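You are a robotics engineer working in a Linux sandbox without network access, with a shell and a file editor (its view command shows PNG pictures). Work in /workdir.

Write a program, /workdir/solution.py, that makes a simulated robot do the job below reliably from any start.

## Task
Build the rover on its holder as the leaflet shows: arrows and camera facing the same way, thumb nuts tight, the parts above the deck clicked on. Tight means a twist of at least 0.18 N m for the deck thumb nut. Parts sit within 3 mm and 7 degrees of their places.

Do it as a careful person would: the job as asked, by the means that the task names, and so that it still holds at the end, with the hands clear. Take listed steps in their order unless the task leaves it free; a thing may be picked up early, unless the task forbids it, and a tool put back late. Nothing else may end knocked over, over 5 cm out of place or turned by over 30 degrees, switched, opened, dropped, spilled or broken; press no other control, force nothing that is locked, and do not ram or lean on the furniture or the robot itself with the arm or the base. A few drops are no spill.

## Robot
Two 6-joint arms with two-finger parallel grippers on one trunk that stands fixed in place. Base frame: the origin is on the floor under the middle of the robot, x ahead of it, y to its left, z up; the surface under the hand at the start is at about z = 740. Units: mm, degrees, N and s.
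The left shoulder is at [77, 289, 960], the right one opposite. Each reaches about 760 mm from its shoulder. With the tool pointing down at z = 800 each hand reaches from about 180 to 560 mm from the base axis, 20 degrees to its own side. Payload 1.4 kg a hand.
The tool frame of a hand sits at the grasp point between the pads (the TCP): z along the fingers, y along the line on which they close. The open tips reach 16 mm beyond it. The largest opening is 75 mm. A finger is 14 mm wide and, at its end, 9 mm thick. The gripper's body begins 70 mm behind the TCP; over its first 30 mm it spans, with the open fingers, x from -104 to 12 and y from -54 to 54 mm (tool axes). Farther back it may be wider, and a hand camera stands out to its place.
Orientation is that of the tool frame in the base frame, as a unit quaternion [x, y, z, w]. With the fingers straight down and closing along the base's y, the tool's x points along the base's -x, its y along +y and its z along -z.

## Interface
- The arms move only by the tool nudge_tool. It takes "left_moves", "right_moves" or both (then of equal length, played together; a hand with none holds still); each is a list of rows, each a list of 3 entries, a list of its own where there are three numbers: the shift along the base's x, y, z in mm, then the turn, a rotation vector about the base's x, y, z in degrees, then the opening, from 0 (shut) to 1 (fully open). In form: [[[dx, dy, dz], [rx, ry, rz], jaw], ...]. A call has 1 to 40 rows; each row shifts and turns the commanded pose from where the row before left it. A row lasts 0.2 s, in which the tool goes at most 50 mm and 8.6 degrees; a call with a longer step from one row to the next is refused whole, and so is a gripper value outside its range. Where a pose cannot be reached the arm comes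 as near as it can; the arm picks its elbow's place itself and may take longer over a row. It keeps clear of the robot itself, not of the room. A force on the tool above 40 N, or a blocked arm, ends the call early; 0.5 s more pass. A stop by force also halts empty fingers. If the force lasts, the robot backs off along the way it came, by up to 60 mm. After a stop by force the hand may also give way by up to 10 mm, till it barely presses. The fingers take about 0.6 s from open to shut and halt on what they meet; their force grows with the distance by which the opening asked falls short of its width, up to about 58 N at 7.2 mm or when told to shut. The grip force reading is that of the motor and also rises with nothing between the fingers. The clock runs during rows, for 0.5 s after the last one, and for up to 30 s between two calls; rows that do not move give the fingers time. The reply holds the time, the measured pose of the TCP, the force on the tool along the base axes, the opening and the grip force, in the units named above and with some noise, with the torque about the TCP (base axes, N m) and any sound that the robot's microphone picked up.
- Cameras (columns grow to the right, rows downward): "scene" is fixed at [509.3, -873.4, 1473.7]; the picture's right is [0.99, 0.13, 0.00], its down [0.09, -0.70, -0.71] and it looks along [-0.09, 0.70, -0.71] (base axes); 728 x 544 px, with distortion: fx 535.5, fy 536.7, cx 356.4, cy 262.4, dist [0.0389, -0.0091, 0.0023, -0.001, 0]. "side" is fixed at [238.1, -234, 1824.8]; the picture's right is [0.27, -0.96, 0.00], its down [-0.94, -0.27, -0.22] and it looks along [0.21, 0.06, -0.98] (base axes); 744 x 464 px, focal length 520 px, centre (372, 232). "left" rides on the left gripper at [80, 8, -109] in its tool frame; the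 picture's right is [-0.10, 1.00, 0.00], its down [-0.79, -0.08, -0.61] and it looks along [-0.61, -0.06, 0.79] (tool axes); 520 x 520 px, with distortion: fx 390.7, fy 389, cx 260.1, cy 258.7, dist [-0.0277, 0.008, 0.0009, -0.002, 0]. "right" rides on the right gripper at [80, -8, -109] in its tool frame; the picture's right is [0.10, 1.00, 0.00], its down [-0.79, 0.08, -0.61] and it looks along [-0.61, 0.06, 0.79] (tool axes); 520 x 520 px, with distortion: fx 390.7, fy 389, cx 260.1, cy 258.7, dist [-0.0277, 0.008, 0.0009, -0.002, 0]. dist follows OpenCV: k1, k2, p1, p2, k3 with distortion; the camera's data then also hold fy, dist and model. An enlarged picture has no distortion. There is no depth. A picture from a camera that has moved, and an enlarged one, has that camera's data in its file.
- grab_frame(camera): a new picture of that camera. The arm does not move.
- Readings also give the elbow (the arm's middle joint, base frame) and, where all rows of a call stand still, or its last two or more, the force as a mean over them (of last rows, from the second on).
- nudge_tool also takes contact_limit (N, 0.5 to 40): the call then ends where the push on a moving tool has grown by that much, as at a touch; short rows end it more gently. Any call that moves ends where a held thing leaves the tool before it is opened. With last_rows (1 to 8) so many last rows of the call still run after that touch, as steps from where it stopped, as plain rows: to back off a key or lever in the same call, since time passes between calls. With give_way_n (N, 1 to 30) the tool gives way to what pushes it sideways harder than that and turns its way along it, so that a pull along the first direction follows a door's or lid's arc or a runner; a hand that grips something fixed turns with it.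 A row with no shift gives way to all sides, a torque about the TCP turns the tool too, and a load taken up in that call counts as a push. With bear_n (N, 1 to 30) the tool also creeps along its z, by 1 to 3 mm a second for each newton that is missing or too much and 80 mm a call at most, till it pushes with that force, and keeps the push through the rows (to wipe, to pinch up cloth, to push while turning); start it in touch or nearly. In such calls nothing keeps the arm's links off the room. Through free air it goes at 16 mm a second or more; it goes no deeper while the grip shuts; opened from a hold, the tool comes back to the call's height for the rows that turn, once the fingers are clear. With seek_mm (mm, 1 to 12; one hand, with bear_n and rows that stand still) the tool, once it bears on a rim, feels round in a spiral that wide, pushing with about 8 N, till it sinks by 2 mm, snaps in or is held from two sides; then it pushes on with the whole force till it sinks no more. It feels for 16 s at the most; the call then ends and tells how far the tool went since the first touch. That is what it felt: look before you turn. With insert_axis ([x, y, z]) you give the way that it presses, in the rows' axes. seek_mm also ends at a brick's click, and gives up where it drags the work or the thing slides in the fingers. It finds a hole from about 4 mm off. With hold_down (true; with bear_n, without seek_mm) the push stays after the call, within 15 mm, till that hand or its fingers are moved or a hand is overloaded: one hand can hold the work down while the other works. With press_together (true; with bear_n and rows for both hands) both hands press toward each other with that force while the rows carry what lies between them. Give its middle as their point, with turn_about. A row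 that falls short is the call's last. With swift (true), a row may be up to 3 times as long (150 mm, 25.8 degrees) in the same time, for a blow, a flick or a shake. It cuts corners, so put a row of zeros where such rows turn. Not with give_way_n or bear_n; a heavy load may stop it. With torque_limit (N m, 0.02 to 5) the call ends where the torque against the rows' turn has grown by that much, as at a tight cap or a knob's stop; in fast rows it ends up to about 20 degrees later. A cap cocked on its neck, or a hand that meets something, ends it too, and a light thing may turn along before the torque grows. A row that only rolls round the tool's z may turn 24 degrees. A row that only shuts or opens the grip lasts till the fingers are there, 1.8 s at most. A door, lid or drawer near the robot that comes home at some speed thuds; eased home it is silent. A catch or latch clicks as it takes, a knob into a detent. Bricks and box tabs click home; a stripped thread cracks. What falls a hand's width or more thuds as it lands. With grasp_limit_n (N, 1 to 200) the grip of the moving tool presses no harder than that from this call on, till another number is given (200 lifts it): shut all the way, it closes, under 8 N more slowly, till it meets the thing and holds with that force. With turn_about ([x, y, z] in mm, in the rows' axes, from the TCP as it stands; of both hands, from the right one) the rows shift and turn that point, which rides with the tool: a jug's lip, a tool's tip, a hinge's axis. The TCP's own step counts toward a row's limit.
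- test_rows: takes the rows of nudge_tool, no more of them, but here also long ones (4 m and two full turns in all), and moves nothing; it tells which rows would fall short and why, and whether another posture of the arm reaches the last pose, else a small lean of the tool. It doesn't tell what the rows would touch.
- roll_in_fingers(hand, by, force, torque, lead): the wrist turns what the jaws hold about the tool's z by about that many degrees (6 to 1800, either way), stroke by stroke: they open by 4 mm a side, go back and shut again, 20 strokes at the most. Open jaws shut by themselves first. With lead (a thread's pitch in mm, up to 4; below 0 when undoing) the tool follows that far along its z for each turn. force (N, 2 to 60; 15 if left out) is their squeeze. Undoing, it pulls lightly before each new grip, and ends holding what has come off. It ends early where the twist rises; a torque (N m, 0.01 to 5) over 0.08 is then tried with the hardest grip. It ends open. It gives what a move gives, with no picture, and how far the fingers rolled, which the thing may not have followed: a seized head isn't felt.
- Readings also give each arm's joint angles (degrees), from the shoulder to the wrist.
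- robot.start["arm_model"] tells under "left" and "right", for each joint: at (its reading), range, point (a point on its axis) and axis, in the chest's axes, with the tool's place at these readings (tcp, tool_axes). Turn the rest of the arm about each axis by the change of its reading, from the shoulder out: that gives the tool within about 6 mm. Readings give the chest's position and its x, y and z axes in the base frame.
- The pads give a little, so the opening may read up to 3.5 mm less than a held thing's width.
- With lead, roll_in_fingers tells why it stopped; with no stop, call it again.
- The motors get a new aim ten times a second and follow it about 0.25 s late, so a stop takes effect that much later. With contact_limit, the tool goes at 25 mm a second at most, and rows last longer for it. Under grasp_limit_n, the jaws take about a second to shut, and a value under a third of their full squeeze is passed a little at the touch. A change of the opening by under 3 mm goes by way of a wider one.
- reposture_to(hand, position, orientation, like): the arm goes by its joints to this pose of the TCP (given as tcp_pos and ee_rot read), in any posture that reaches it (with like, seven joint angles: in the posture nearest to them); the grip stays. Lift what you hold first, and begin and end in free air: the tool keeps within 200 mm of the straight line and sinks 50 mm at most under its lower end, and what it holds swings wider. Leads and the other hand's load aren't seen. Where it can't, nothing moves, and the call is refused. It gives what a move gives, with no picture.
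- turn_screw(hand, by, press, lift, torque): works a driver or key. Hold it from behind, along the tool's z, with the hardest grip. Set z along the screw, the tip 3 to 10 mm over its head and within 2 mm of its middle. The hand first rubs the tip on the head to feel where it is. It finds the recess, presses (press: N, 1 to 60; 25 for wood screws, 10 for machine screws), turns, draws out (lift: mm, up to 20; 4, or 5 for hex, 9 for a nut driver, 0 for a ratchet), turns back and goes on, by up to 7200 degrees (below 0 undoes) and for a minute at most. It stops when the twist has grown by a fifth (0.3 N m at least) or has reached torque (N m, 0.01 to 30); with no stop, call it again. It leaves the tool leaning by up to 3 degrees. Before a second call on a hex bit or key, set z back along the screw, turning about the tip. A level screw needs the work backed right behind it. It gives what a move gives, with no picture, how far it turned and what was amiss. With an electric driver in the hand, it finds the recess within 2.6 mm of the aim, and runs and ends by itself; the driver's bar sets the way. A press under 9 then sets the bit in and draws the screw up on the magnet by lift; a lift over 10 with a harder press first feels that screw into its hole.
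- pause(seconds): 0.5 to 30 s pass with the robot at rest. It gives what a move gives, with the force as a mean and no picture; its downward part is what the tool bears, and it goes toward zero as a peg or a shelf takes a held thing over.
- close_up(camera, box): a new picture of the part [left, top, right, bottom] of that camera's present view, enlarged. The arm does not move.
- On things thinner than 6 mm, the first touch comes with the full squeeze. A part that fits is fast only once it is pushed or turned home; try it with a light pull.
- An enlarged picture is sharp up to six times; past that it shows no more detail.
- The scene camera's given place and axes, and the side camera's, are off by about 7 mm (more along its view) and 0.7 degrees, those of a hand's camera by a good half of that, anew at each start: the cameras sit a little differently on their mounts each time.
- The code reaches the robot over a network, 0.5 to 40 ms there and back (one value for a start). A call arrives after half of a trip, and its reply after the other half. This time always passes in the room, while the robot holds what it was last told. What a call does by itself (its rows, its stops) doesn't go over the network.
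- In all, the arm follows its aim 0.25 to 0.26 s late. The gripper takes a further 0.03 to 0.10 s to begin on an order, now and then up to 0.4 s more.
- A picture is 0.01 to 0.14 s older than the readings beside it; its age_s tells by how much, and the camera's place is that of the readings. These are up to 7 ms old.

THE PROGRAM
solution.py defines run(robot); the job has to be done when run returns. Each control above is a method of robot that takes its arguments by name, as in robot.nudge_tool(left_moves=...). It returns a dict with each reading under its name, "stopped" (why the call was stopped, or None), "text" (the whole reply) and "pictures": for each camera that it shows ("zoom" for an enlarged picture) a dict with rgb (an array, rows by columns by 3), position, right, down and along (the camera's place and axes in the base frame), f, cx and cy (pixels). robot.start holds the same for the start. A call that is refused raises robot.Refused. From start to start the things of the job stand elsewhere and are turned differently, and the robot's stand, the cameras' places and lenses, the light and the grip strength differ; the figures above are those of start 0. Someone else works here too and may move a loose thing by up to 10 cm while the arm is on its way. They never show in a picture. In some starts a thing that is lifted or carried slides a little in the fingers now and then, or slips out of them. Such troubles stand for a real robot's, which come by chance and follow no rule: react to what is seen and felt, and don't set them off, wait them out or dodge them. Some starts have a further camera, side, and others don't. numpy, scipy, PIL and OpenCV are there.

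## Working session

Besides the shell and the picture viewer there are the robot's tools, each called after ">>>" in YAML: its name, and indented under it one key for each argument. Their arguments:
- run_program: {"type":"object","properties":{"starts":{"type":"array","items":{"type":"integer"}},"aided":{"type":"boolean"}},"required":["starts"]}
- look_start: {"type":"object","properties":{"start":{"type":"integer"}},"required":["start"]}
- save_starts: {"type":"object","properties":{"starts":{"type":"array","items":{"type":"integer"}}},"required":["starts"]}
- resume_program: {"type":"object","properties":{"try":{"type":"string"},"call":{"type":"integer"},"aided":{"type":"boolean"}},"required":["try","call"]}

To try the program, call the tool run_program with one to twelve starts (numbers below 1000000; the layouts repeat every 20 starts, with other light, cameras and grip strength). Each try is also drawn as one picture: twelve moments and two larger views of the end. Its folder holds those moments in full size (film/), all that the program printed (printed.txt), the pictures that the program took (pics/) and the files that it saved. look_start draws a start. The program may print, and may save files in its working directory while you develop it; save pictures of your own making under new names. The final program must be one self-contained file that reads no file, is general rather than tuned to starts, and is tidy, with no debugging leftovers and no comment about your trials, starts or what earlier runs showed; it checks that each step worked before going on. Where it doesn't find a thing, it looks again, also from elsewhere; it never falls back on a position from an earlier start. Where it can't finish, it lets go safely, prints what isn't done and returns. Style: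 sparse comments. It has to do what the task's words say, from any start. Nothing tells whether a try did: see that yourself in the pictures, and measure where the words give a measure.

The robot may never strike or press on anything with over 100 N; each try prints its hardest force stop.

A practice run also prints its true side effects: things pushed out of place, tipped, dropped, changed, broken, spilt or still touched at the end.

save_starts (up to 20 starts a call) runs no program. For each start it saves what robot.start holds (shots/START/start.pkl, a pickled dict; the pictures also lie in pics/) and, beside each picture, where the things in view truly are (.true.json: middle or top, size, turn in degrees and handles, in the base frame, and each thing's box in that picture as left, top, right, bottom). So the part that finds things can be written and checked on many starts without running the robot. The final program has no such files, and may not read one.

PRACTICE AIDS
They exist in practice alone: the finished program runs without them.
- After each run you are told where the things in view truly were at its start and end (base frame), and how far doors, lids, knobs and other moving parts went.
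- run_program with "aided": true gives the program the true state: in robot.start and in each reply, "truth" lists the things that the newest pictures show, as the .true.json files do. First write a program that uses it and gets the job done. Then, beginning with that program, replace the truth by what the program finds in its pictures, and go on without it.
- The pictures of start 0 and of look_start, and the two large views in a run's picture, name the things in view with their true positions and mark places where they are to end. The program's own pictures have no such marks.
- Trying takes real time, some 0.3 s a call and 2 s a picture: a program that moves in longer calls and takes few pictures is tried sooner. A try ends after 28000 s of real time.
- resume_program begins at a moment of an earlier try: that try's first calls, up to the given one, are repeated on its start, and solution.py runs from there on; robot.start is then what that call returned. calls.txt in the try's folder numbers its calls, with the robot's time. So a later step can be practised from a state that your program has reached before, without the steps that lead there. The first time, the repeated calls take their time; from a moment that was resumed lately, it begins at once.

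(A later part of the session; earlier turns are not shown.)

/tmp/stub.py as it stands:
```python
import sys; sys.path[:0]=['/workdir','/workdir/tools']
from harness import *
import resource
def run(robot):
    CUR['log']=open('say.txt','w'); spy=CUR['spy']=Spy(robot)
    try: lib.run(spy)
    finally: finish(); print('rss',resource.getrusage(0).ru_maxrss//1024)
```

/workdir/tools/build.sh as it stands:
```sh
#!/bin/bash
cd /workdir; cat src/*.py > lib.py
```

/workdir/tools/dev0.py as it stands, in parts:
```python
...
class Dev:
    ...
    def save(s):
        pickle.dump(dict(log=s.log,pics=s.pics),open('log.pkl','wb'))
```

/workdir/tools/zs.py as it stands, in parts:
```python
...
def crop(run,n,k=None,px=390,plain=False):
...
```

>>> run_program:
  starts: [369,371,372,373,374,375,376,378,379,417,407,383]

```text
start 369: the program ran to its end; ended at 1710 s after 792 calls; force stops 0; side effects: none; picture: runs/053_start369/film.png
truly, at the start (base frame, mm): wheel drive middle [438.0, 381.0, 762.0], turned 151.0 degrees; wheel drive middle [539.0, 375.0, 762.0], turned 63.0 degrees; wheel drive middle [647.0, 140.0, 772.0], turned 3.0 degrees; battery pack middle [422.0, 175.0, 752.0], turned -109.0 degrees; deck spacer middle [420.0, 51.0, 760.0], turned 30.0 degrees; deck spacer middle [562.0, 181.0, 760.0], turned -33.0 degrees; deck spacer middle [382.0, 97.0, 760.0], turned 64.0 degrees; rover deck middle [441.0, -372.0, 754.0], turned 2.0 degrees; deck thumb nut middle [434.0, -5.0, 747.0], turned 69.0 degrees; deck thumb nut middle [339.0, 245.0, 747.0], turned -159.0 degrees; deck thumb nut middle [509.0, 91.0, 747.0], turned -59.0 degrees; driver board middle [548.0, -3.0, 749.0], turned 179.0 degrees; camera mast middle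 [644.0, -429.0, 787.0], turned -178.0 degrees; mast camera middle [617.0, -264.0, 763.0], turned -6.0 degrees; stop button middle [640.0, -543.0, 755.0], turned -25.0 degrees; rover chassis middle [450.0, -130.0, 793.0], turned -90.0 degrees
truly, at the end (base frame, mm): wheel drive middle [404.0, -58.0, 782.0], turned 120.0 degrees; wheel drive middle [418.0, -209.0, 782.0], turned -120.0 degrees; wheel drive middle [541.0, -122.0, 782.0], turned 0.0 degrees; battery pack middle [450.0, -129.0, 782.0], turned -90.0 degrees; deck spacer middle [368.0, -129.0, 790.0], turned 153.0 degrees; deck spacer middle [498.0, -54.0, 790.0], turned -95.0 degrees; deck spacer middle [497.0, -205.0, 790.0], turned 164.0 degrees; rover deck middle [450.0, -129.0, 823.0], turned -90.0 degrees; deck thumb nut middle [367.0, -130.0, 822.0], turned 70.0 degrees; deck thumb nut middle [498.0, -205.0, 822.0], turned 157.0 degrees; deck thumb nut middle [498.0, -54.0, 822.0], turned -8.0 degrees; driver board middle [506.0, -129.0, 828.0], turned -90.0 degrees; camera mast middle [450.0, -129.0, 863.0], turned -90.0 degrees; mast camera middle [449.0, -129.0, 923.0], turned -90.0 degrees; stop button middle [432.0, -179.0, 831.0], turned -177.0 degrees; rover chassis middle [450.0, -130.0, 793.0], turned -90.0 degrees
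The rover is built.

start 371: the program ran to its end; ended at 1724 s after 822 calls; force stops 0; side effects: none; picture: runs/053_start371/film.png
truly, at the start (base frame, mm): wheel drive middle [421.0, 324.0, 762.0], turned 13.0 degrees; wheel drive middle [668.0, 193.0, 762.0], turned -1.0 degrees; wheel drive middle [506.0, 79.0, 762.0], turned -51.0 degrees; battery pack middle [352.0, 228.0, 752.0], turned 5.0 degrees; deck spacer middle [351.0, 144.0, 760.0], turned -30.0 degrees; deck spacer middle [422.0, 23.0, 760.0], turned -113.0 degrees; deck spacer middle [533.0, 209.0, 760.0], turned -71.0 degrees; rover deck middle [435.0, -394.0, 754.0], turned -100.0 degrees; deck thumb nut middle [398.0, 170.0, 747.0], turned 55.0 degrees; deck thumb nut middle [361.0, -3.0, 747.0], turned 33.0 degrees; deck thumb nut middle [534.0, 284.0, 747.0], turned -35.0 degrees; driver board middle [354.0, -164.0, 749.0], turned -162.0 degrees; camera mast middle [699.0, -431.0, 787.0], turned -115.0 degrees; mast camera middle [633.0, -166.0, 763.0], turned -34.0 degrees; stop button middle [640.0, -229.0, 755.0], turned -17.0 degrees; rover chassis middle [450.0, -130.0, 793.0], turned -90.0 degrees
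truly, at the end (base frame, mm): wheel drive middle [417.0, -208.0, 782.0], turned -120.0 degrees; wheel drive middle [541.0, -122.0, 782.0], turned 0.0 degrees; wheel drive middle [404.0, -58.0, 782.0], turned 120.0 degrees; battery pack middle [450.0, -129.0, 782.0], turned -91.0 degrees; deck spacer middle [497.0, -205.0, 790.0], turned -82.0 degrees; deck spacer middle [367.0, -129.0, 790.0], turned 26.0 degrees; deck spacer middle [498.0, -55.0, 790.0], turned 171.0 degrees; rover deck middle [449.0, -129.0, 823.0], turned -90.0 degrees; deck thumb nut middle [498.0, -55.0, 822.0], turned 80.0 degrees; deck thumb nut middle [367.0, -129.0, 822.0], turned 57.0 degrees; deck thumb nut middle [497.0, -205.0, 822.0], turned 20.0 degrees; driver board middle [505.0, -130.0, 828.0], turned -91.0 degrees; camera mast middle [449.0, -129.0, 863.0], turned 90.0 degrees; mast camera middle [449.0, -129.0, 923.0], turned -91.0 degrees; stop button middle [431.0, -179.0, 831.0], turned 90.0 degrees; rover chassis middle [450.0, -130.0, 793.0], turned -90.0 degrees
The rover is built.

start 372: the program ran to its end; ended at 1999 s after 922 calls; force stops 0; side effects: none; picture: runs/053_start372/film.png
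truly, at the start (base frame, mm): wheel drive middle [450.0, 226.0, 762.0], turned -8.0 degrees; wheel drive middle [599.0, 141.0, 772.0], turned -176.0 degrees; wheel drive middle [605.0, 56.0, 772.0], turned -176.0 degrees; battery pack middle [471.0, 89.0, 752.0], turned -180.0 degrees; deck spacer middle [585.0, -229.0, 760.0], turned -5.0 degrees; deck spacer middle [682.0, 169.0, 760.0], turned 132.0 degrees; deck spacer middle [534.0, 50.0, 760.0], turned 155.0 degrees; rover deck middle [487.0, -378.0, 754.0], turned -10.0 degrees; deck thumb nut middle [397.0, 45.0, 747.0], turned -26.0 degrees; deck thumb nut middle [407.0, 305.0, 747.0], turned -142.0 degrees; deck thumb nut middle [334.0, 113.0, 747.0], turned -151.0 degrees; driver board middle [569.0, -81.0, 749.0], turned 26.0 degrees; camera mast middle [351.0, -537.0, 787.0], turned 27.0 degrees; mast camera middle [710.0, -394.0, 763.0], turned -53.0 degrees; stop button middle [455.0, -596.0, 755.0], turned -128.0 degrees; rover chassis middle [450.0, -130.0, 793.0], turned -90.0 degrees
truly, at the end (base frame, mm): wheel drive middle [404.0, -58.0, 782.0], turned 120.0 degrees; wheel drive middle [418.0, -208.0, 782.0], turned -120.0 degrees; wheel drive middle [541.0, -122.0, 782.0], turned -1.0 degrees; battery pack middle [451.0, -129.0, 782.0], turned -90.0 degrees; deck spacer middle [367.0, -128.0, 790.0], turned 33.0 degrees; deck spacer middle [498.0, -54.0, 790.0], turned 29.0 degrees; deck spacer middle [498.0, -205.0, 790.0], turned 36.0 degrees; rover deck middle [451.0, -129.0, 823.0], turned -90.0 degrees; deck thumb nut middle [367.0, -129.0, 822.0], turned -71.0 degrees; deck thumb nut middle [498.0, -54.0, 822.0], turned -89.0 degrees; deck thumb nut middle [497.0, -205.0,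 822.0], turned 101.0 degrees; driver board middle [507.0, -130.0, 828.0], turned -90.0 degrees; camera mast middle [451.0, -129.0, 863.0], turned 90.0 degrees; mast camera middle [450.0, -129.0, 923.0], turned -91.0 degrees; stop button middle [432.0, -179.0, 831.0], turned 93.0 degrees; rover chassis middle [450.0, -129.0, 793.0], turned -90.0 degrees
The rover is built.

start 373: the program ran to its end; ended at 1802 s after 854 calls; force stops 0; side effects: none; picture: runs/053_start373/film.png
truly, at the start (base frame, mm): wheel drive middle [440.0, 235.0, 762.0], turned -71.0 degrees; wheel drive middle [680.0, 179.0, 762.0], turned -157.0 degrees; wheel drive middle [622.0, -104.0, 762.0], turned 119.0 degrees; battery pack middle [417.0, 74.0, 752.0], turned -5.0 degrees; deck spacer middle [488.0, 50.0, 760.0], turned 119.0 degrees; deck spacer middle [316.0, -102.0, 760.0], turned 91.0 degrees; deck spacer middle [333.0, 356.0, 760.0], turned -55.0 degrees; rover deck middle [431.0, -470.0, 754.0], turned -91.0 degrees; deck thumb nut middle [442.0, 5.0, 747.0], turned 114.0 degrees; deck thumb nut middle [491.0, 102.0, 747.0], turned -164.0 degrees; deck thumb nut middle [402.0, 140.0, 747.0], turned -71.0 degrees; driver board middle [618.0, -258.0, 749.0], turned 104.0 degrees; camera mast middle [665.0, -571.0, 787.0], turned 13.0 degrees; mast camera middle [576.0, -448.0, 763.0], turned -175.0 degrees; stop button middle [578.0, -556.0, 755.0], turned -150.0 degrees; rover chassis middle [450.0, -130.0, 793.0], turned -90.0 degrees
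truly, at the end (base frame, mm): wheel drive middle [404.0, -58.0, 782.0], turned 119.0 degrees; wheel drive middle [541.0, -122.0, 782.0], turned 0.0 degrees; wheel drive middle [417.0, -208.0, 782.0], turned -120.0 degrees; battery pack middle [450.0, -130.0, 782.0], turned 90.0 degrees; deck spacer middle [497.0, -206.0, 790.0], turned 81.0 degrees; deck spacer middle [367.0, -130.0, 790.0], turned -74.0 degrees; deck spacer middle [497.0, -54.0, 790.0], turned 68.0 degrees; rover deck middle [450.0, -130.0, 823.0], turned -90.0 degrees; deck thumb nut middle [367.0, -129.0, 822.0], turned 143.0 degrees; deck thumb nut middle [498.0, -55.0, 822.0], turned 128.0 degrees; deck thumb nut middle [497.0, -205.0, 822.0], turned -35.0 degrees; driver board middle [506.0, -131.0, 828.0], turned 90.0 degrees; camera mast middle [450.0, -130.0, 863.0], turned -180.0 degrees; mast camera middle [449.0, -130.0, 923.0], turned -89.0 degrees; stop button middle [431.0, -180.0, 831.0], turned 93.0 degrees; rover chassis middle [450.0, -130.0, 793.0], turned -90.0 degrees
The rover is built.

start 374: the program ran to its end; ended at 1694 s after 764 calls; force stops 0; side effects: none; picture: runs/053_start374/film.png
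truly, at the start (base frame, mm): wheel drive middle [622.0, 230.0, 765.0], turned -68.0 degrees; wheel drive middle [551.0, 131.0, 772.0], turned 179.0 degrees; wheel drive middle [618.0, -58.0, 762.0], turned 2.0 degrees; battery pack middle [348.0, 206.0, 752.0], turned 33.0 degrees; deck spacer middle [635.0, 46.0, 760.0], turned -120.0 degrees; deck spacer middle [506.0, 241.0, 760.0], turned -114.0 degrees; deck spacer middle [395.0, 87.0, 760.0], turned 15.0 degrees; rover deck middle [396.0, -436.0, 754.0], turned -91.0 degrees; deck thumb nut middle [467.0, 32.0, 747.0], turned -16.0 degrees; deck thumb nut middle [375.0, 11.0, 747.0], turned 115.0 degrees; deck thumb nut middle [293.0, -109.0, 747.0], turned 1.0 degrees; driver board middle [542.0, -276.0, 749.0], turned -103.0 degrees; camera mast middle [652.0, -582.0, 787.0], turned -19.0 degrees; mast camera middle [680.0, -491.0, 763.0], turned 41.0 degrees; stop button middle [566.0, -530.0, 755.0], turned -59.0 degrees; rover chassis middle [400.0, -180.0, 793.0], turned -90.0 degrees
truly, at the end (base frame, mm): wheel drive middle [367.0, -259.0, 782.0], turned -120.0 degrees; wheel drive middle [353.0, -108.0, 782.0], turned 120.0 degrees; wheel drive middle [490.0, -172.0, 782.0], turned 0.0 degrees; battery pack middle [399.0, -180.0, 782.0], turned 90.0 degrees; deck spacer middle [448.0, -104.0, 790.0], turned 29.0 degrees; deck spacer middle [447.0, -255.0, 790.0], turned -73.0 degrees; deck spacer middle [317.0, -179.0, 790.0], turned -5.0 degrees; rover deck middle [400.0, -180.0, 823.0], turned -90.0 degrees; deck thumb nut middle [448.0, -104.0, 822.0], turned -55.0 degrees; deck thumb nut middle [447.0, -255.0, 822.0], turned -145.0 degrees; deck thumb nut middle [317.0, -179.0, 822.0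], turned 7.0 degrees; driver board middle [456.0, -180.0, 828.0], turned 90.0 degrees; camera mast middle [400.0, -180.0, 863.0], turned 90.0 degrees; mast camera middle [399.0, -180.0, 923.0], turned -90.0 degrees; stop button middle [382.0, -230.0, 831.0], turned 93.0 degrees; rover chassis middle [400.0, -180.0, 793.0], turned -90.0 degrees
The rover is built.

start 375: the program ran to its end; ended at 1900 s after 906 calls; force stops 0; side effects: none; picture: runs/053_start375/film.png
truly, at the start (base frame, mm): wheel drive middle [334.0, 297.0, 762.0], turned 51.0 degrees; wheel drive middle [537.0, 263.0, 762.0], turned 115.0 degrees; wheel drive middle [514.0, 38.0, 771.0], turned -141.0 degrees; battery pack middle [352.0, 171.0, 752.0], turned 24.0 degrees; deck spacer middle [607.0, -5.0, 760.0], turned -118.0 degrees; deck spacer middle [685.0, 114.0, 760.0], turned -150.0 degrees; deck spacer middle [320.0, -15.0, 760.0], turned 33.0 degrees; rover deck middle [427.0, -457.0, 754.0], turned 108.0 degrees; deck thumb nut middle [270.0, 82.0, 747.0], turned 83.0 degrees; deck thumb nut middle [371.0, 25.0, 747.0], turned 165.0 degrees; deck thumb nut middle [640.0, 64.0, 747.0], turned -147.0 degrees; driver board middle [576.0, -182.0, 749.0], turned 136.0 degrees; camera mast middle [551.0, -261.0, 787.0], turned -29.0 degrees; mast camera middle [412.0, -657.0, 763.0], turned 90.0 degrees; stop button middle [605.0, -460.0, 755.0], turned -28.0 degrees; rover chassis middle [400.0, -180.0, 793.0], turned -90.0 degrees
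truly, at the end (base frame, mm): wheel drive middle [490.0, -172.0, 782.0], turned 0.0 degrees; wheel drive middle [367.0, -259.0, 782.0], turned -120.0 degrees; wheel drive middle [354.0, -108.0, 782.0], turned 120.0 degrees; battery pack middle [400.0, -180.0, 782.0], turned 90.0 degrees; deck spacer middle [447.0, -255.0, 790.0], turned -26.0 degrees; deck spacer middle [448.0, -105.0, 790.0], turned 36.0 degrees; deck spacer middle [317.0, -179.0, 790.0], turned -67.0 degrees; rover deck middle [400.0, -180.0, 823.0], turned -90.0 degrees; deck thumb nut middle [447.0, -255.0, 822.0], turned 159.0 degrees; deck thumb nut middle [317.0, -179.0, 822.0], turned 179.0 degrees; deck thumb nut middle [448.0, -105.0, 822.0], turned -152.0 degrees; driver board middle [456.0, -180.0, 828.0], turned -90.0 degrees; camera mast middle [400.0, -180.0, 863.0], turned -90.0 degrees; mast camera middle [399.0, -180.0, 923.0], turned -89.0 degrees; stop button middle [381.0, -230.0, 831.0], turned -178.0 degrees; rover chassis middle [400.0, -180.0, 793.0], turned -90.0 degrees
The rover is built.

start 376: the program ran to its end; ended at 1739 s after 806 calls; force stops 0; side effects: none; picture: runs/053_start376/film.png
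truly, at the start (base frame, mm): wheel drive middle [446.0, 255.0, 762.0], turned -102.0 degrees; wheel drive middle [622.0, -93.0, 762.0], turned 29.0 degrees; wheel drive middle [617.0, 49.0, 772.0], turned -177.0 degrees; battery pack middle [515.0, 45.0, 752.0], turned -103.0 degrees; deck spacer middle [645.0, 263.0, 760.0], turned -152.0 degrees; deck spacer middle [367.0, 165.0, 760.0], turned -85.0 degrees; deck spacer middle [381.0, 55.0, 760.0], turned 94.0 degrees; rover deck middle [427.0, -411.0, 754.0], turned -102.0 degrees; deck thumb nut middle [589.0, 334.0, 747.0], turned -135.0 degrees; deck thumb nut middle [453.0, 83.0, 747.0], turned -83.0 degrees; deck thumb nut middle [435.0, 170.0, 747.0], turned -118.0 degrees; driver board middle [622.0, -230.0, 749.0], turned -137.0 degrees; camera mast middle [714.0, -395.0, 787.0], turned 17.0 degrees; mast camera middle [468.0, -672.0, 763.0], turned -73.0 degrees; stop button middle [654.0, -473.0, 755.0], turned -55.0 degrees; rover chassis middle [450.0, -130.0, 793.0], turned -90.0 degrees
truly, at the end (base frame, mm): wheel drive middle [404.0, -58.0, 782.0], turned 120.0 degrees; wheel drive middle [541.0, -122.0, 782.0], turned 0.0 degrees; wheel drive middle [417.0, -208.0, 782.0], turned -121.0 degrees; battery pack middle [450.0, -130.0, 782.0], turned -90.0 degrees; deck spacer middle [498.0, -54.0, 790.0], turned -156.0 degrees; deck spacer middle [497.0, -205.0, 790.0], turned 82.0 degrees; deck spacer middle [367.0, -129.0, 790.0], turned -139.0 degrees; rover deck middle [450.0, -130.0, 823.0], turned -91.0 degrees; deck thumb nut middle [498.0, -54.0, 822.0], turned -12.0 degrees; deck thumb nut middle [367.0, -129.0, 822.0], turned -133.0 degrees; deck thumb nut middle [497.0, -205.0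, 822.0], turned -176.0 degrees; driver board middle [506.0, -130.0, 828.0], turned -91.0 degrees; camera mast middle [450.0, -130.0, 863.0], turned -1.0 degrees; mast camera middle [449.0, -130.0, 923.0], turned -90.0 degrees; stop button middle [431.0, -180.0, 831.0], turned -178.0 degrees; rover chassis middle [450.0, -130.0, 793.0], turned -90.0 degrees
The rover is built.

start 378: the program ran to its end; ended at 1784 s after 822 calls; force stops 0; side effects: none; picture: runs/053_start378/film.png
truly, at the start (base frame, mm): wheel drive middle [533.0, 293.0, 762.0], turned 21.0 degrees; wheel drive middle [562.0, 49.0, 772.0], turned 177.0 degrees; wheel drive middle [570.0, -261.0, 762.0], turned 89.0 degrees; battery pack middle [371.0, 29.0, 752.0], turned 65.0 degrees; deck spacer middle [465.0, 45.0, 760.0], turned -40.0 degrees; deck spacer middle [454.0, 92.0, 760.0], turned -28.0 degrees; deck spacer middle [723.0, 107.0, 760.0], turned 67.0 degrees; rover deck middle [364.0, -514.0, 754.0], turned 91.0 degrees; deck thumb nut middle [370.0, 198.0, 747.0], turned 118.0 degrees; deck thumb nut middle [308.0, 150.0, 747.0], turned 64.0 degrees; deck thumb nut middle [357.0, -61.0, 747.0], turned 135.0 degrees; driver board middle [310.0, -220.0, 749.0], turned -77.0 degrees; camera mast middle [555.0, -178.0, 787.0], turned -19.0 degrees; mast camera middle [620.0, -356.0, 763.0], turned -32.0 degrees; stop button middle [593.0, -528.0, 755.0], turned 161.0 degrees; rover chassis middle [400.0, -180.0, 793.0], turned -90.0 degrees
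truly, at the end (base frame, mm): wheel drive middle [490.0, -172.0, 782.0], turned 0.0 degrees; wheel drive middle [353.0, -109.0, 782.0], turned 120.0 degrees; wheel drive middle [367.0, -259.0, 782.0], turned -120.0 degrees; battery pack middle [399.0, -181.0, 782.0], turned -90.0 degrees; deck spacer middle [447.0, -255.0, 790.0], turned -74.0 degrees; deck spacer middle [316.0, -180.0, 790.0], turned 80.0 degrees; deck spacer middle [447.0, -105.0, 790.0], turned -134.0 degrees; rover deck middle [400.0, -181.0, 823.0], turned -90.0 degrees; deck thumb nut middle [447.0, -105.0, 822.0], turned 97.0 degrees; deck thumb nut middle [447.0, -255.0, 822.0], turned -161.0 degrees; deck thumb nut middle [317.0, -180.0, 822.0], turned -159.0 degrees; driver board middle [456.0, -181.0, 828.0], turned -90.0 degrees; camera mast middle [400.0, -181.0, 863.0], turned 0.0 degrees; mast camera middle [399.0, -181.0, 923.0], turned -89.0 degrees; stop button middle [381.0, -231.0, 831.0], turned -2.0 degrees; rover chassis middle [400.0, -180.0, 793.0], turned -90.0 degrees
The rover is built.

start 379: the program ran to its end; ended at 1724 s after 791 calls; force stops 0; side effects: none; picture: runs/053_start379/film.png
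truly, at the start (base frame, mm): wheel drive middle [382.0, 304.0, 762.0], turned -100.0 degrees; wheel drive middle [623.0, 272.0, 772.0], turned -32.0 degrees; wheel drive middle [511.0, 152.0, 762.0], turned 34.0 degrees; battery pack middle [631.0, -176.0, 752.0], turned 71.0 degrees; deck spacer middle [302.0, -92.0, 760.0], turned 86.0 degrees; deck spacer middle [333.0, 41.0, 760.0], turned -123.0 degrees; deck spacer middle [413.0, 192.0, 760.0], turned 105.0 degrees; rover deck middle [514.0, -433.0, 754.0], turned -90.0 degrees; deck thumb nut middle [492.0, 271.0, 747.0], turned 62.0 degrees; deck thumb nut middle [511.0, 52.0, 747.0], turned 86.0 degrees; deck thumb nut middle [401.0, 125.0, 747.0], turned 118.0 degrees; driver board middle [606.0, -17.0, 749.0], turned -167.0 degrees; camera mast middle [660.0, -373.0, 787.0], turned 170.0 degrees; mast camera middle [657.0, -307.0, 763.0], turned 129.0 degrees; stop button middle [729.0, -395.0, 755.0], turned 46.0 degrees; wheel rest middle [603.0, 175.0, 750.0], turned -89.0 degrees
truly, at the end (base frame, mm): wheel drive middle [404.0, -59.0, 782.0], turned 120.0 degrees; wheel drive middle [418.0, -209.0, 782.0], turned -120.0 degrees; wheel drive middle [541.0, -122.0, 782.0], turned 0.0 degrees; battery pack middle [451.0, -129.0, 782.0], turned 90.0 degrees; deck spacer middle [497.0, -206.0, 790.0], turned -45.0 degrees; deck spacer middle [367.0, -129.0, 790.0], turned 157.0 degrees; deck spacer middle [498.0, -55.0, 790.0], turned -124.0 degrees; rover deck middle [450.0, -129.0, 823.0], turned -90.0 degrees; deck thumb nut middle [498.0, -205.0, 822.0], turned 2.0 degrees; deck thumb nut middle [498.0, -54.0, 822.0], turned 131.0 degrees; deck thumb nut middle [367.0, -130.0, 822.0],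 turned 57.0 degrees; driver board middle [506.0, -130.0, 828.0], turned -91.0 degrees; camera mast middle [450.0, -129.0, 863.0], turned 180.0 degrees; mast camera middle [450.0, -129.0, 923.0], turned -90.0 degrees; stop button middle [432.0, -179.0, 831.0], turned -88.0 degrees; rover chassis middle [450.0, -130.0, 793.0], turned -90.0 degrees
The rover is built.

start 417: the program ran to its end; ended at 1817 s after 873 calls; force stops 0; side effects: none; picture: runs/053_start417/film.png
truly, at the start (base frame, mm): wheel drive middle [445.0, 327.0, 762.0], turned -22.0 degrees; wheel drive middle [642.0, 135.0, 771.0], turned 17.0 degrees; wheel drive middle [441.0, 224.0, 762.0], turned 0.0 degrees; battery pack middle [496.0, 32.0, 752.0], turned 167.0 degrees; deck spacer middle [370.0, 254.0, 760.0], turned -145.0 degrees; deck spacer middle [415.0, 107.0, 760.0], turned 9.0 degrees; deck spacer middle [305.0, 65.0, 760.0], turned 19.0 degrees; rover deck middle [420.0, -430.0, 754.0], turned -92.0 degrees; deck thumb nut middle [428.0, -29.0, 747.0], turned -167.0 degrees; deck thumb nut middle [365.0, 87.0, 747.0], turned -124.0 degrees; deck thumb nut middle [639.0, -35.0, 747.0], turned -109.0 degrees; driver board middle [606.0, -320.0, 749.0], turned 13.0 degrees; camera mast middle [432.0, -588.0, 787.0], turned -8.0 degrees; mast camera middle [657.0, -446.0, 763.0], turned 34.0 degrees; stop button middle [496.0, -588.0, 755.0], turned -177.0 degrees; rover chassis middle [450.0, -130.0, 793.0], turned -90.0 degrees
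truly, at the end (base frame, mm): wheel drive middle [404.0, -58.0, 782.0], turned 119.0 degrees; wheel drive middle [541.0, -122.0, 782.0], turned 0.0 degrees; wheel drive middle [417.0, -209.0, 782.0], turned -120.0 degrees; battery pack middle [450.0, -130.0, 782.0], turned -90.0 degrees; deck spacer middle [498.0, -55.0, 790.0], turned 54.0 degrees; deck spacer middle [497.0, -206.0, 790.0], turned 114.0 degrees; deck spacer middle [367.0, -129.0, 790.0], turned -98.0 degrees; rover deck middle [450.0, -130.0, 823.0], turned -90.0 degrees; deck thumb nut middle [367.0, -130.0, 822.0], turned -70.0 degrees; deck thumb nut middle [498.0, -55.0, 822.0], turned -35.0 degrees; deck thumb nut middle [497.0, -205.0, 822.0], turned 169.0 degrees; driver board middle [506.0, -130.0, 828.0], turned 90.0 degrees; camera mast middle [450.0, -130.0, 863.0], turned -1.0 degrees; mast camera middle [450.0, -130.0, 923.0], turned -90.0 degrees; stop button middle [432.0, -180.0, 831.0], turned -86.0 degrees; rover chassis middle [450.0, -130.0, 793.0], turned -90.0 degrees
The rover is built.

start 407: the program ran to its end; ended at 1759 s after 819 calls; force stops 0; side effects: none; picture: runs/053_start407/film.png
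truly, at the start (base frame, mm): wheel drive middle [638.0, 328.0, 762.0], turned -131.0 degrees; wheel drive middle [504.0, 151.0, 762.0], turned 146.0 degrees; wheel drive middle [759.0, 128.0, 762.0], turned -91.0 degrees; battery pack middle [452.0, 39.0, 752.0], turned -24.0 degrees; deck spacer middle [419.0, 320.0, 760.0], turned -102.0 degrees; deck spacer middle [354.0, 275.0, 760.0], turned -46.0 degrees; deck spacer middle [408.0, 150.0, 760.0], turned 97.0 degrees; rover deck middle [405.0, -397.0, 754.0], turned -88.0 degrees; deck thumb nut middle [533.0, 21.0, 747.0], turned -48.0 degrees; deck thumb nut middle [353.0, 179.0, 747.0], turned -105.0 degrees; deck thumb nut middle [527.0, 278.0, 747.0], turned 174.0 degrees; driver board middle [580.0, -331.0, 749.0], turned -83.0 degrees; camera mast middle [485.0, -591.0, 787.0], turned -149.0 degrees; mast camera middle [649.0, -63.0, 763.0], turned -116.0 degrees; stop button middle [641.0, -479.0, 755.0], turned -33.0 degrees; rover chassis middle [450.0, -130.0, 793.0], turned -90.0 degrees
truly, at the end (base frame, mm): wheel drive middle [540.0, -122.0, 782.0], turned 0.0 degrees; wheel drive middle [404.0, -58.0, 782.0], turned 120.0 degrees; wheel drive middle [417.0, -209.0, 782.0], turned -121.0 degrees; battery pack middle [450.0, -130.0, 782.0], turned -91.0 degrees; deck spacer middle [367.0, -129.0, 790.0], turned -51.0 degrees; deck spacer middle [498.0, -55.0, 790.0], turned -17.0 degrees; deck spacer middle [496.0, -205.0, 790.0], turned 124.0 degrees; rover deck middle [449.0, -130.0, 823.0], turned -91.0 degrees; deck thumb nut middle [498.0, -55.0, 822.0], turned 33.0 degrees; deck thumb nut middle [367.0, -129.0, 822.0], turned -172.0 degrees; deck thumb nut middle [497.0, -205.0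, 822.0], turned -96.0 degrees; driver board middle [505.0, -130.0, 828.0], turned 90.0 degrees; camera mast middle [449.0, -130.0, 863.0], turned -90.0 degrees; mast camera middle [449.0, -130.0, 923.0], turned -90.0 degrees; stop button middle [431.0, -180.0, 831.0], turned 3.0 degrees; rover chassis middle [450.0, -130.0, 793.0], turned -90.0 degrees
The rover is built.

start 383: the program ran to its end; ended at 1577 s after 731 calls; force stops 0; side effects: none; picture: runs/053_start383/film.png
truly, at the start (base frame, mm): wheel drive middle [545.0, 186.0, 766.0], turned 142.0 degrees; wheel drive middle [478.0, 14.0, 762.0], turned -6.0 degrees; wheel drive middle [589.0, -274.0, 762.0], turned 166.0 degrees; battery pack middle [311.0, -84.0, 752.0], turned -180.0 degrees; deck spacer middle [275.0, -10.0, 760.0], turned 62.0 degrees; deck spacer middle [690.0, 64.0, 760.0], turned 51.0 degrees; deck spacer middle [356.0, 36.0, 760.0], turned 67.0 degrees; rover deck middle [386.0, -483.0, 754.0], turned -87.0 degrees; deck thumb nut middle [346.0, 127.0, 747.0], turned -115.0 degrees; deck thumb nut middle [277.0, 151.0, 747.0], turned 131.0 degrees; deck thumb nut middle [522.0, 266.0, 747.0], turned 4.0 degrees; driver board middle [567.0, -363.0, 749.0], turned -127.0 degrees; camera mast middle [541.0, -556.0, 787.0], turned 178.0 degrees; mast camera middle [486.0, -717.0, 763.0], turned 138.0 degrees; stop button middle [735.0, -569.0, 755.0], turned -7.0 degrees; servo driver box middle [394.0, 690.0, 748.0], turned -15.0 degrees
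truly, at the end (base frame, mm): wheel drive middle [490.0, -222.0, 782.0], turned 0.0 degrees; wheel drive middle [354.0, -158.0, 782.0], turned 119.0 degrees; wheel drive middle [367.0, -309.0, 782.0], turned -120.0 degrees; battery pack middle [400.0, -230.0, 782.0], turned 90.0 degrees; deck spacer middle [317.0, -229.0, 790.0], turned -18.0 degrees; deck spacer middle [448.0, -154.0, 790.0], turned -176.0 degrees; deck spacer middle [447.0, -305.0, 790.0], turned -21.0 degrees; rover deck middle [400.0, -230.0, 823.0], turned -91.0 degrees; deck thumb nut middle [447.0, -305.0, 822.0], turned 158.0 degrees; deck thumb nut middle [317.0, -229.0, 822.0], turned -85.0 degrees; deck thumb nut middle [448.0, -155.0, 822.0], turned 129.0 degrees; driver board middle [456.0, -231.0, 828.0], turned 89.0 degrees; camera mast middle [400.0, -230.0, 863.0], turned 179.0 degrees; mast camera middle [400.0, -230.0, 923.0], turned -90.0 degrees; stop button middle [382.0, -280.0, 831.0], turned 1.0 degrees; rover chassis middle [400.0, -230.0, 793.0], turned -90.0 degrees
The rover is built.
```

```bash
cd /workdir; ls runs/053_start369 runs/053_start369/film | head -40; sed -n '1,3p;400,406p' runs/053_start369/calls.txt | cut -c1-420; wc -l runs/053_start369/calls.txt
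```

```text
runs/053_start369:
calls.txt
film
film.png
pics
printed.txt
solution.py

runs/053_start369/film:
00_0s.png
01_50s.png
02_89s.png
03_167s.png
04_268s.png
05_374s.png
06_585s.png
07_778s.png
08_962s.png
09_1198s.png
10_1404s.png
11_1710s.png
1 0.8 s reposture_to
2 3.9 s nudge_tool
3 4.6 s reposture_to
400 810.2 s reposture_to
401 818.4 s nudge_tool
402 819.8 s nudge_tool
403 822.2 s nudge_tool
404 822.9 s reposture_to
405 824.2 s nudge_tool
406 825.6 s nudge_tool
792 runs/053_start369/calls.txt
```

```bash
cd /workdir; cat > /tmp/ends.py <<'E'
from PIL import Image, ImageDraw
import glob
S=[369,371,372,373,374,375,376,378,379,417,407,383]
W,H=400,330; M=Image.new('RGB',(4*W,3*H))
for i,s in enumerate(S):
    f=sorted(glob.glob(f'runs/053_start{s}/film/*.png'))[-1]; im=Image.open(f).convert('RGB')
    if i==0: print(im.size)
    w,h=im.size; c=im.crop((int(.18*w),int(.05*h),int(.72*w),int(.65*h))).resize((W,H),Image.LANCZOS)
    ImageDraw.Draw(c).text((4,4),str(s),fill='yellow'); M.paste(c,((i%4)*W,(i//4)*H))
M.save('v/ends053.png')
E
python3 /tmp/ends.py; ls runs/053_start369/pics | wc -l; ls runs/053_start369/pics | head -5
```

```text
(640, 400)
308
000_left.json
000_left.png
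000_right.json
000_right.png
000_scene.json
```

View /workdir/v/ends053.png

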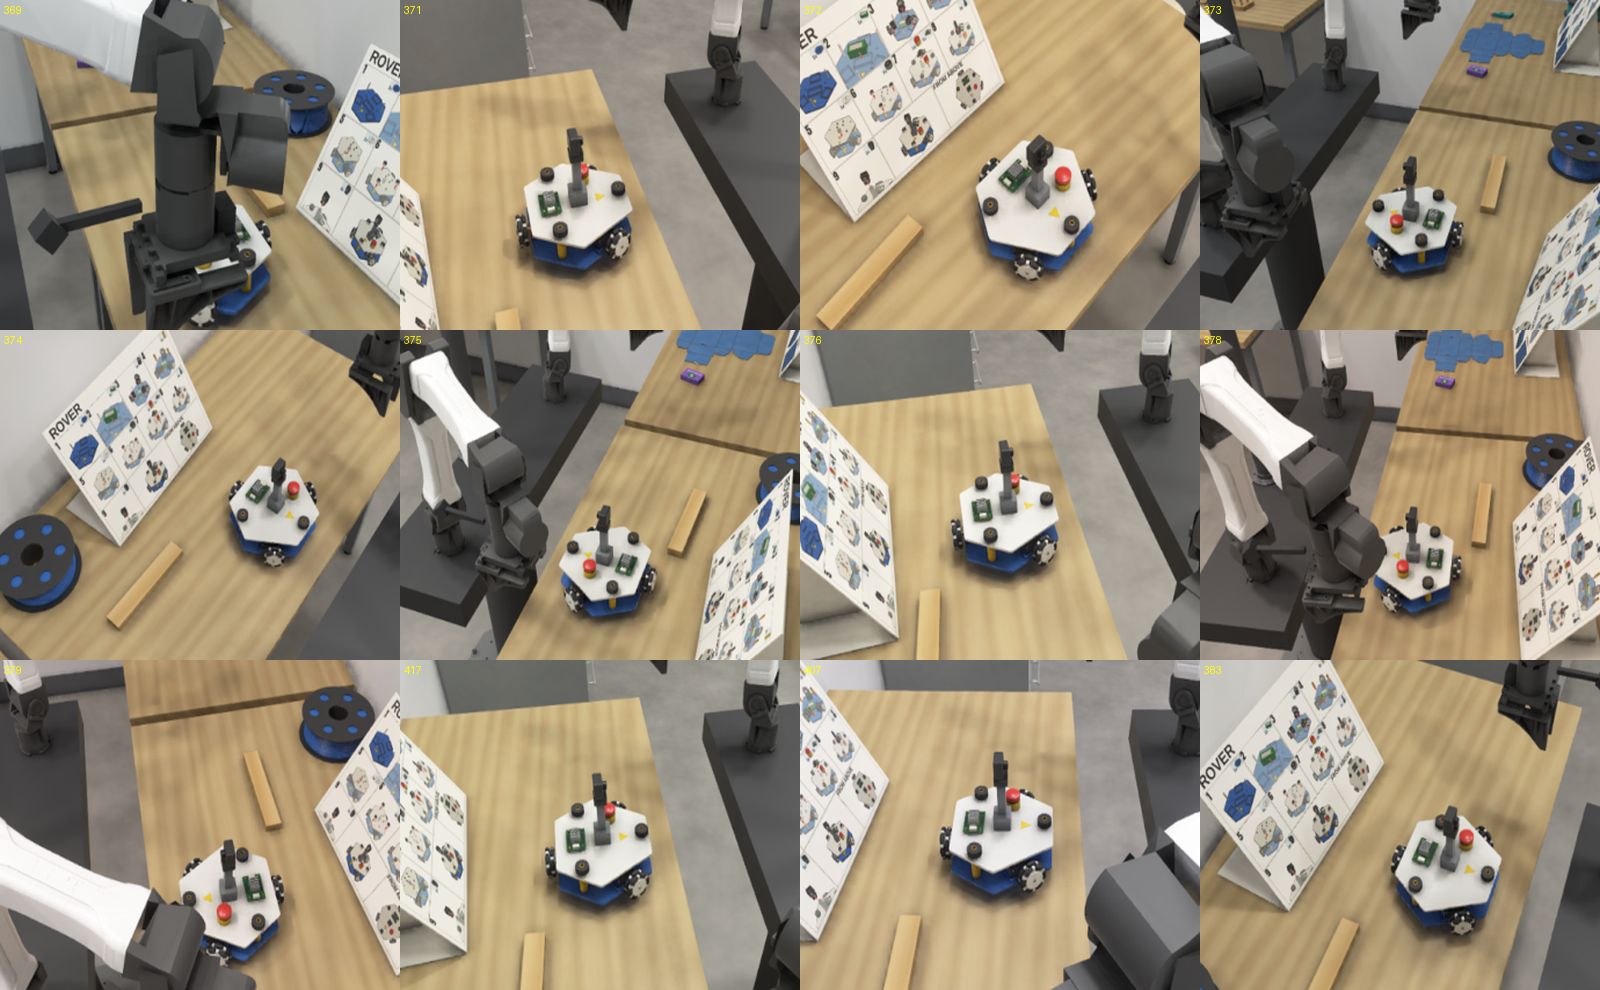

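```bash
cd /workdir; cat > /tmp/near.py <<'E'
import re,sys,glob
for d in sorted(glob.glob('runs/052_start*')):
    L=[l.split() for l in open(d+'/say.txt')]
    idx=[i for i,l in enumerate(L) if len(l)>1 and l[1]=='==']+[len(L)]
    out=[]
    for a,b in zip(idx,idx[1:]):
        seg=L[a:b]; name=' '.join(seg[0][2:4]); n=int(seg[-1][0])-int(seg[0][0])
        c=lambda w:sum(l[1]==w for l in seg if len(l)>1)
        holds,gauges,rubs,closed,held=c('hold'),c('gauge'),c('rub'),c('closed'),c('held')
        grasp=sum(l[1:3]==['at','grasp'] for l in seg)
        flag=(closed==0 and 'drag' not in name) or gauges>2 or holds>4 or rubs>8
        if flag: out.append(f"{seg[0][0]}:{name.split('[')[0].strip()} n{n} g{grasp} c{closed} h{holds} ga{gauges} r{rubs}")
    print(d[-3:],' | '.join(out))
E
python3 /tmp/near.py
```

```text
360 506:thumb nut n6 g0 c0 h0 ga0 r0
361 677:mast n53 g4 c1 h2 ga2 r12
362 76:aside driver n7 g0 c0 h0 ga0 r0
363 
364 60:battery n4 g1 c0 h0 ga0 r0 | 675:driver board n7 g2 c0 h0 ga0 r0 | 683:driver board n4 g0 c0 h0 ga0 r0 | 688:driver board n7 g2 c0 h0 ga0 r0 | 769:camera n54 g4 c1 h2 ga2 r9
365 253:spacer n6 g0 c0 h0 ga0 r0
368 117:wheel drive n35 g2 c1 h3 ga0 r10 | 214:spacer n30 g2 c1 h2 ga1 r10 | 654:camera n17 g1 c0 h0 ga0 r0
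370 80:battery n39 g3 c1 h3 ga0 r12 | 564:thumb nut n12 g5 c0 h0 ga0 r0 | 859:camera n50 g3 c1 h2 ga2 r12
377 114:wheel drive n4 g0 c0 h0 ga0 r0 | 155:wheel drive n7 g1 c0 h0 ga0 r0
386 106:aside driver n8 g1 c0 h0 ga0 r0 | 115:aside driver n5 g1 c0 h0 ga0 r0 | 121:aside driver n6 g1 c0 h0 ga0 r0 | 137:aside driver n4 g1 c0 h0 ga0 r0 | 674:stop button n3 g0 c0 h0 ga0 r0 | 754:camera n15 g1 c0 h0 ga0 r0
387 188:wheel drive n2 g0 c0 h0 ga0 r0 | 369:thumb nut n7 g1 c0 h0 ga0 r0 | 377:thumb nut n4 g0 c0 h0 ga0 r0
397 455:thumb nut n5 g1 c0 h0 ga0 r0 | 684:driver board n4 g0 c0 h0 ga0 r0
```

```bash
cd /workdir; awk '$1>=106 && $1<=150' runs/052_start386/say.txt | grep -v ' base ' | cut -c1-130; echo; awk '$1>=675 && $1<=712' runs/052_start364/say.txt | grep -v ' base '| cut -c1-130
```

```text
106 == aside driver board [609.9 -169.1 748.2] right 3.70 [384.0 -616.0 740.0] 215.60
111 refit driver board [-7.5 -5.6 3.3 -0.6 -0.0 0.0] 0.78 0.86 1.00
111 refit mast [11.0 -0.3 2.6 0.4 0.4 2.6] 0.82 0.91 0.46
113 at grasp [6.9 -1.9 13.0 -0.7 -0.1 0.1] 0.74 0.90 1.93
114 held off [16.7 1.5 7.3]
115 == aside driver board [614.8 -170.6 751.1] right 4.21 [384.0 -616.0 740.0] 234.10
117 refit driver board [-5.1 -8.7 -0.0 -0.2 0.2 2.4] 0.74 0.86 1.00
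117 refit mast [1.4 -0.3 -0.1 -0.0 0.5 0.6] 0.84 0.89 0.42
119 at grasp [10.0 -0.9 12.1 -0.2 -0.3 -0.3] 0.70 0.89 1.48
120 held off [8.9 -2.0 9.4]
121 == aside driver board [618.9 -167.1 750.8] right 4.60 [384.0 -616.0 740.0] 244.10
123 refit driver board [-0.7 0.4 0.0 -0.1 0.1 -0.3] 0.77 0.87 1.00
123 refit mast [-5.3 0.2 -0.1 0.0 0.0 -2.4] 0.83 0.93 0.64
125 at grasp [5.0 1.7 12.2 -0.4 -0.3 0.2] 0.75 0.89 1.63
126 held off [16.0 1.0 6.9]
127 clear round driver board []
127 == drag driver board [618.1 -168.1 751.0] right [8.6 59.9 61.9 41.4 90.2 98.5] [-20.7 -77.3 0.0] 253.70
130 refit driver board [5.6 -1.4 -0.7 0.1 -0.1 1.9] 0.80 0.87 0.99
130 refit mast [-6.9 3.6 -0.1 0.5 -0.5 -1.0] 0.77 0.98 1.00
132 refit driver board [0.8 1.0 -1.0 -0.1 -0.1 -0.2] 0.82 0.88 0.88
134 pressed [1.6 0.8 2.8]
135 dragged [-20.9 -78.2 3.1] [-20.7 -77.3 0.0]
137 refit driver board [0.3 0.4 -0.9 -0.1 -0.1 -0.5] 0.81 0.86 1.00
137 refit mast [-1.0 -1.2 -1.0 -1.1 0.1 -0.8] 0.79 0.99 0.64
137 == aside driver board [592.0 -242.3 748.3] right 1.83 [384.0 -616.0 740.0] 271.00
139 refit driver board [-9.1 -3.8 1.9 -0.3 0.2 0.0] 0.69 0.82 1.00
139 refit mast [10.3 -1.8 1.4 -0.2 0.1 0.7] 0.83 1.00 0.93
141 at grasp [-0.6 -4.6 16.6 0.4 -0.2 0.3] 0.28 0.54 -3.17
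142 == aside driver board [601.5 -244.7 750.3] right 2.63 [384.0 -616.0 740.0] 280.10
144 refit driver board [2.7 3.1 0.2 0.2 -0.1 -0.0] 0.72 0.83 0.99
146 at grasp [2.8 -0.0 15.2 0.4 -0.5 0.4] 0.65 0.75 0.62
148 at grasp [0.8 1.3 -2.0 0.6 0.3 0.3] 0.60 0.74 1.27
150 closed -1.40

675 == driver board [220.1 -449.7 749.0] right seat 0 3.66 3.81 3.75 1498.10 False
678 refit driver board [0.7 1.6 1.7 -0.3 0.4 -0.4] 0.89 0.88 1.00
680 at grasp [-3.6 0.6 17.9 -0.1 -0.5 -0.4] 0.43 0.66 1.69
682 at grasp [-1.7 1.2 1.1 0.1 -0.1 -0.3] 0.00 0.37 -0.00
683 == driver board [219.4 -449.2 751.0] right seat None 3.43 29.65 30.00 1511.40 False
685 refit driver board [-0.1 2.9 0.0 0.1 0.1 -0.3] 0.86 0.82 1.00
686 nudge_tool TEXT right hand out of reach, approached as far as the arm can: row 6 (row 6: the arm would meet the robot's body; 
687 held off [0.6 -5.3 5.0]
688 == driver board [216.6 -448.5 751.0] right seat 0 4.35 3.42 3.75 1522.20 False
690 refit driver board [0.8 -2.6 -0.2 0.0 0.2 0.4] 0.84 0.87 1.00
692 at grasp [-1.8 0.5 17.5 -0.3 -0.2 0.0] 0.48 0.71 1.60
694 at grasp [-2.2 -0.7 0.2 -0.0 -0.6 0.1] 0.00 0.38 0.01
695 clear round driver board []
695 == drag driver board [219.4 -448.9 751.0] right [-38.4 23.4 133.3 33.5 99.2 18.2] [77.3 -20.7 0.0] 1534.50
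697 refit driver board [0.3 2.9 -0.3 0.4 0.1 -0.1] 0.87 0.89 0.95
699 refit driver board [-0.6 -1.2 0.5 0.1 -0.2 -0.1] 0.81 0.91 0.75
701 pressed [0.7 0.5 1.7]
702 dragged [78.4 -18.7 1.8] [77.3 -20.7 0.0]
704 refit driver board [0.7 0.7 -0.5 -0.0 0.2 0.1] 0.88 0.85 0.94
704 refit camera [0.7 1.3 -0.8 -0.2 -1.4 -3.7] 0.55 0.95 1.00
704 == driver board [295.6 -466.5 750.7] right seat 0 0.98 15.58 15.00 1550.40 False
707 refit driver board [-1.1 -1.0 0.4 -0.1 0.2 -0.1] 0.79 0.83 1.00
709 at grasp [4.9 1.5 16.8 -0.2 0.1 0.1] 0.78 0.80 2.36
711 at grasp [0.1 1.8 -0.5 -0.3 0.0 0.0] 0.78 0.78 2.31
```

```bash
cd /workdir; cmp solution.py tools/tidy_053.py && cp /tmp/stub.py solution.py; tools/build.sh
```

```text
(no output)
```

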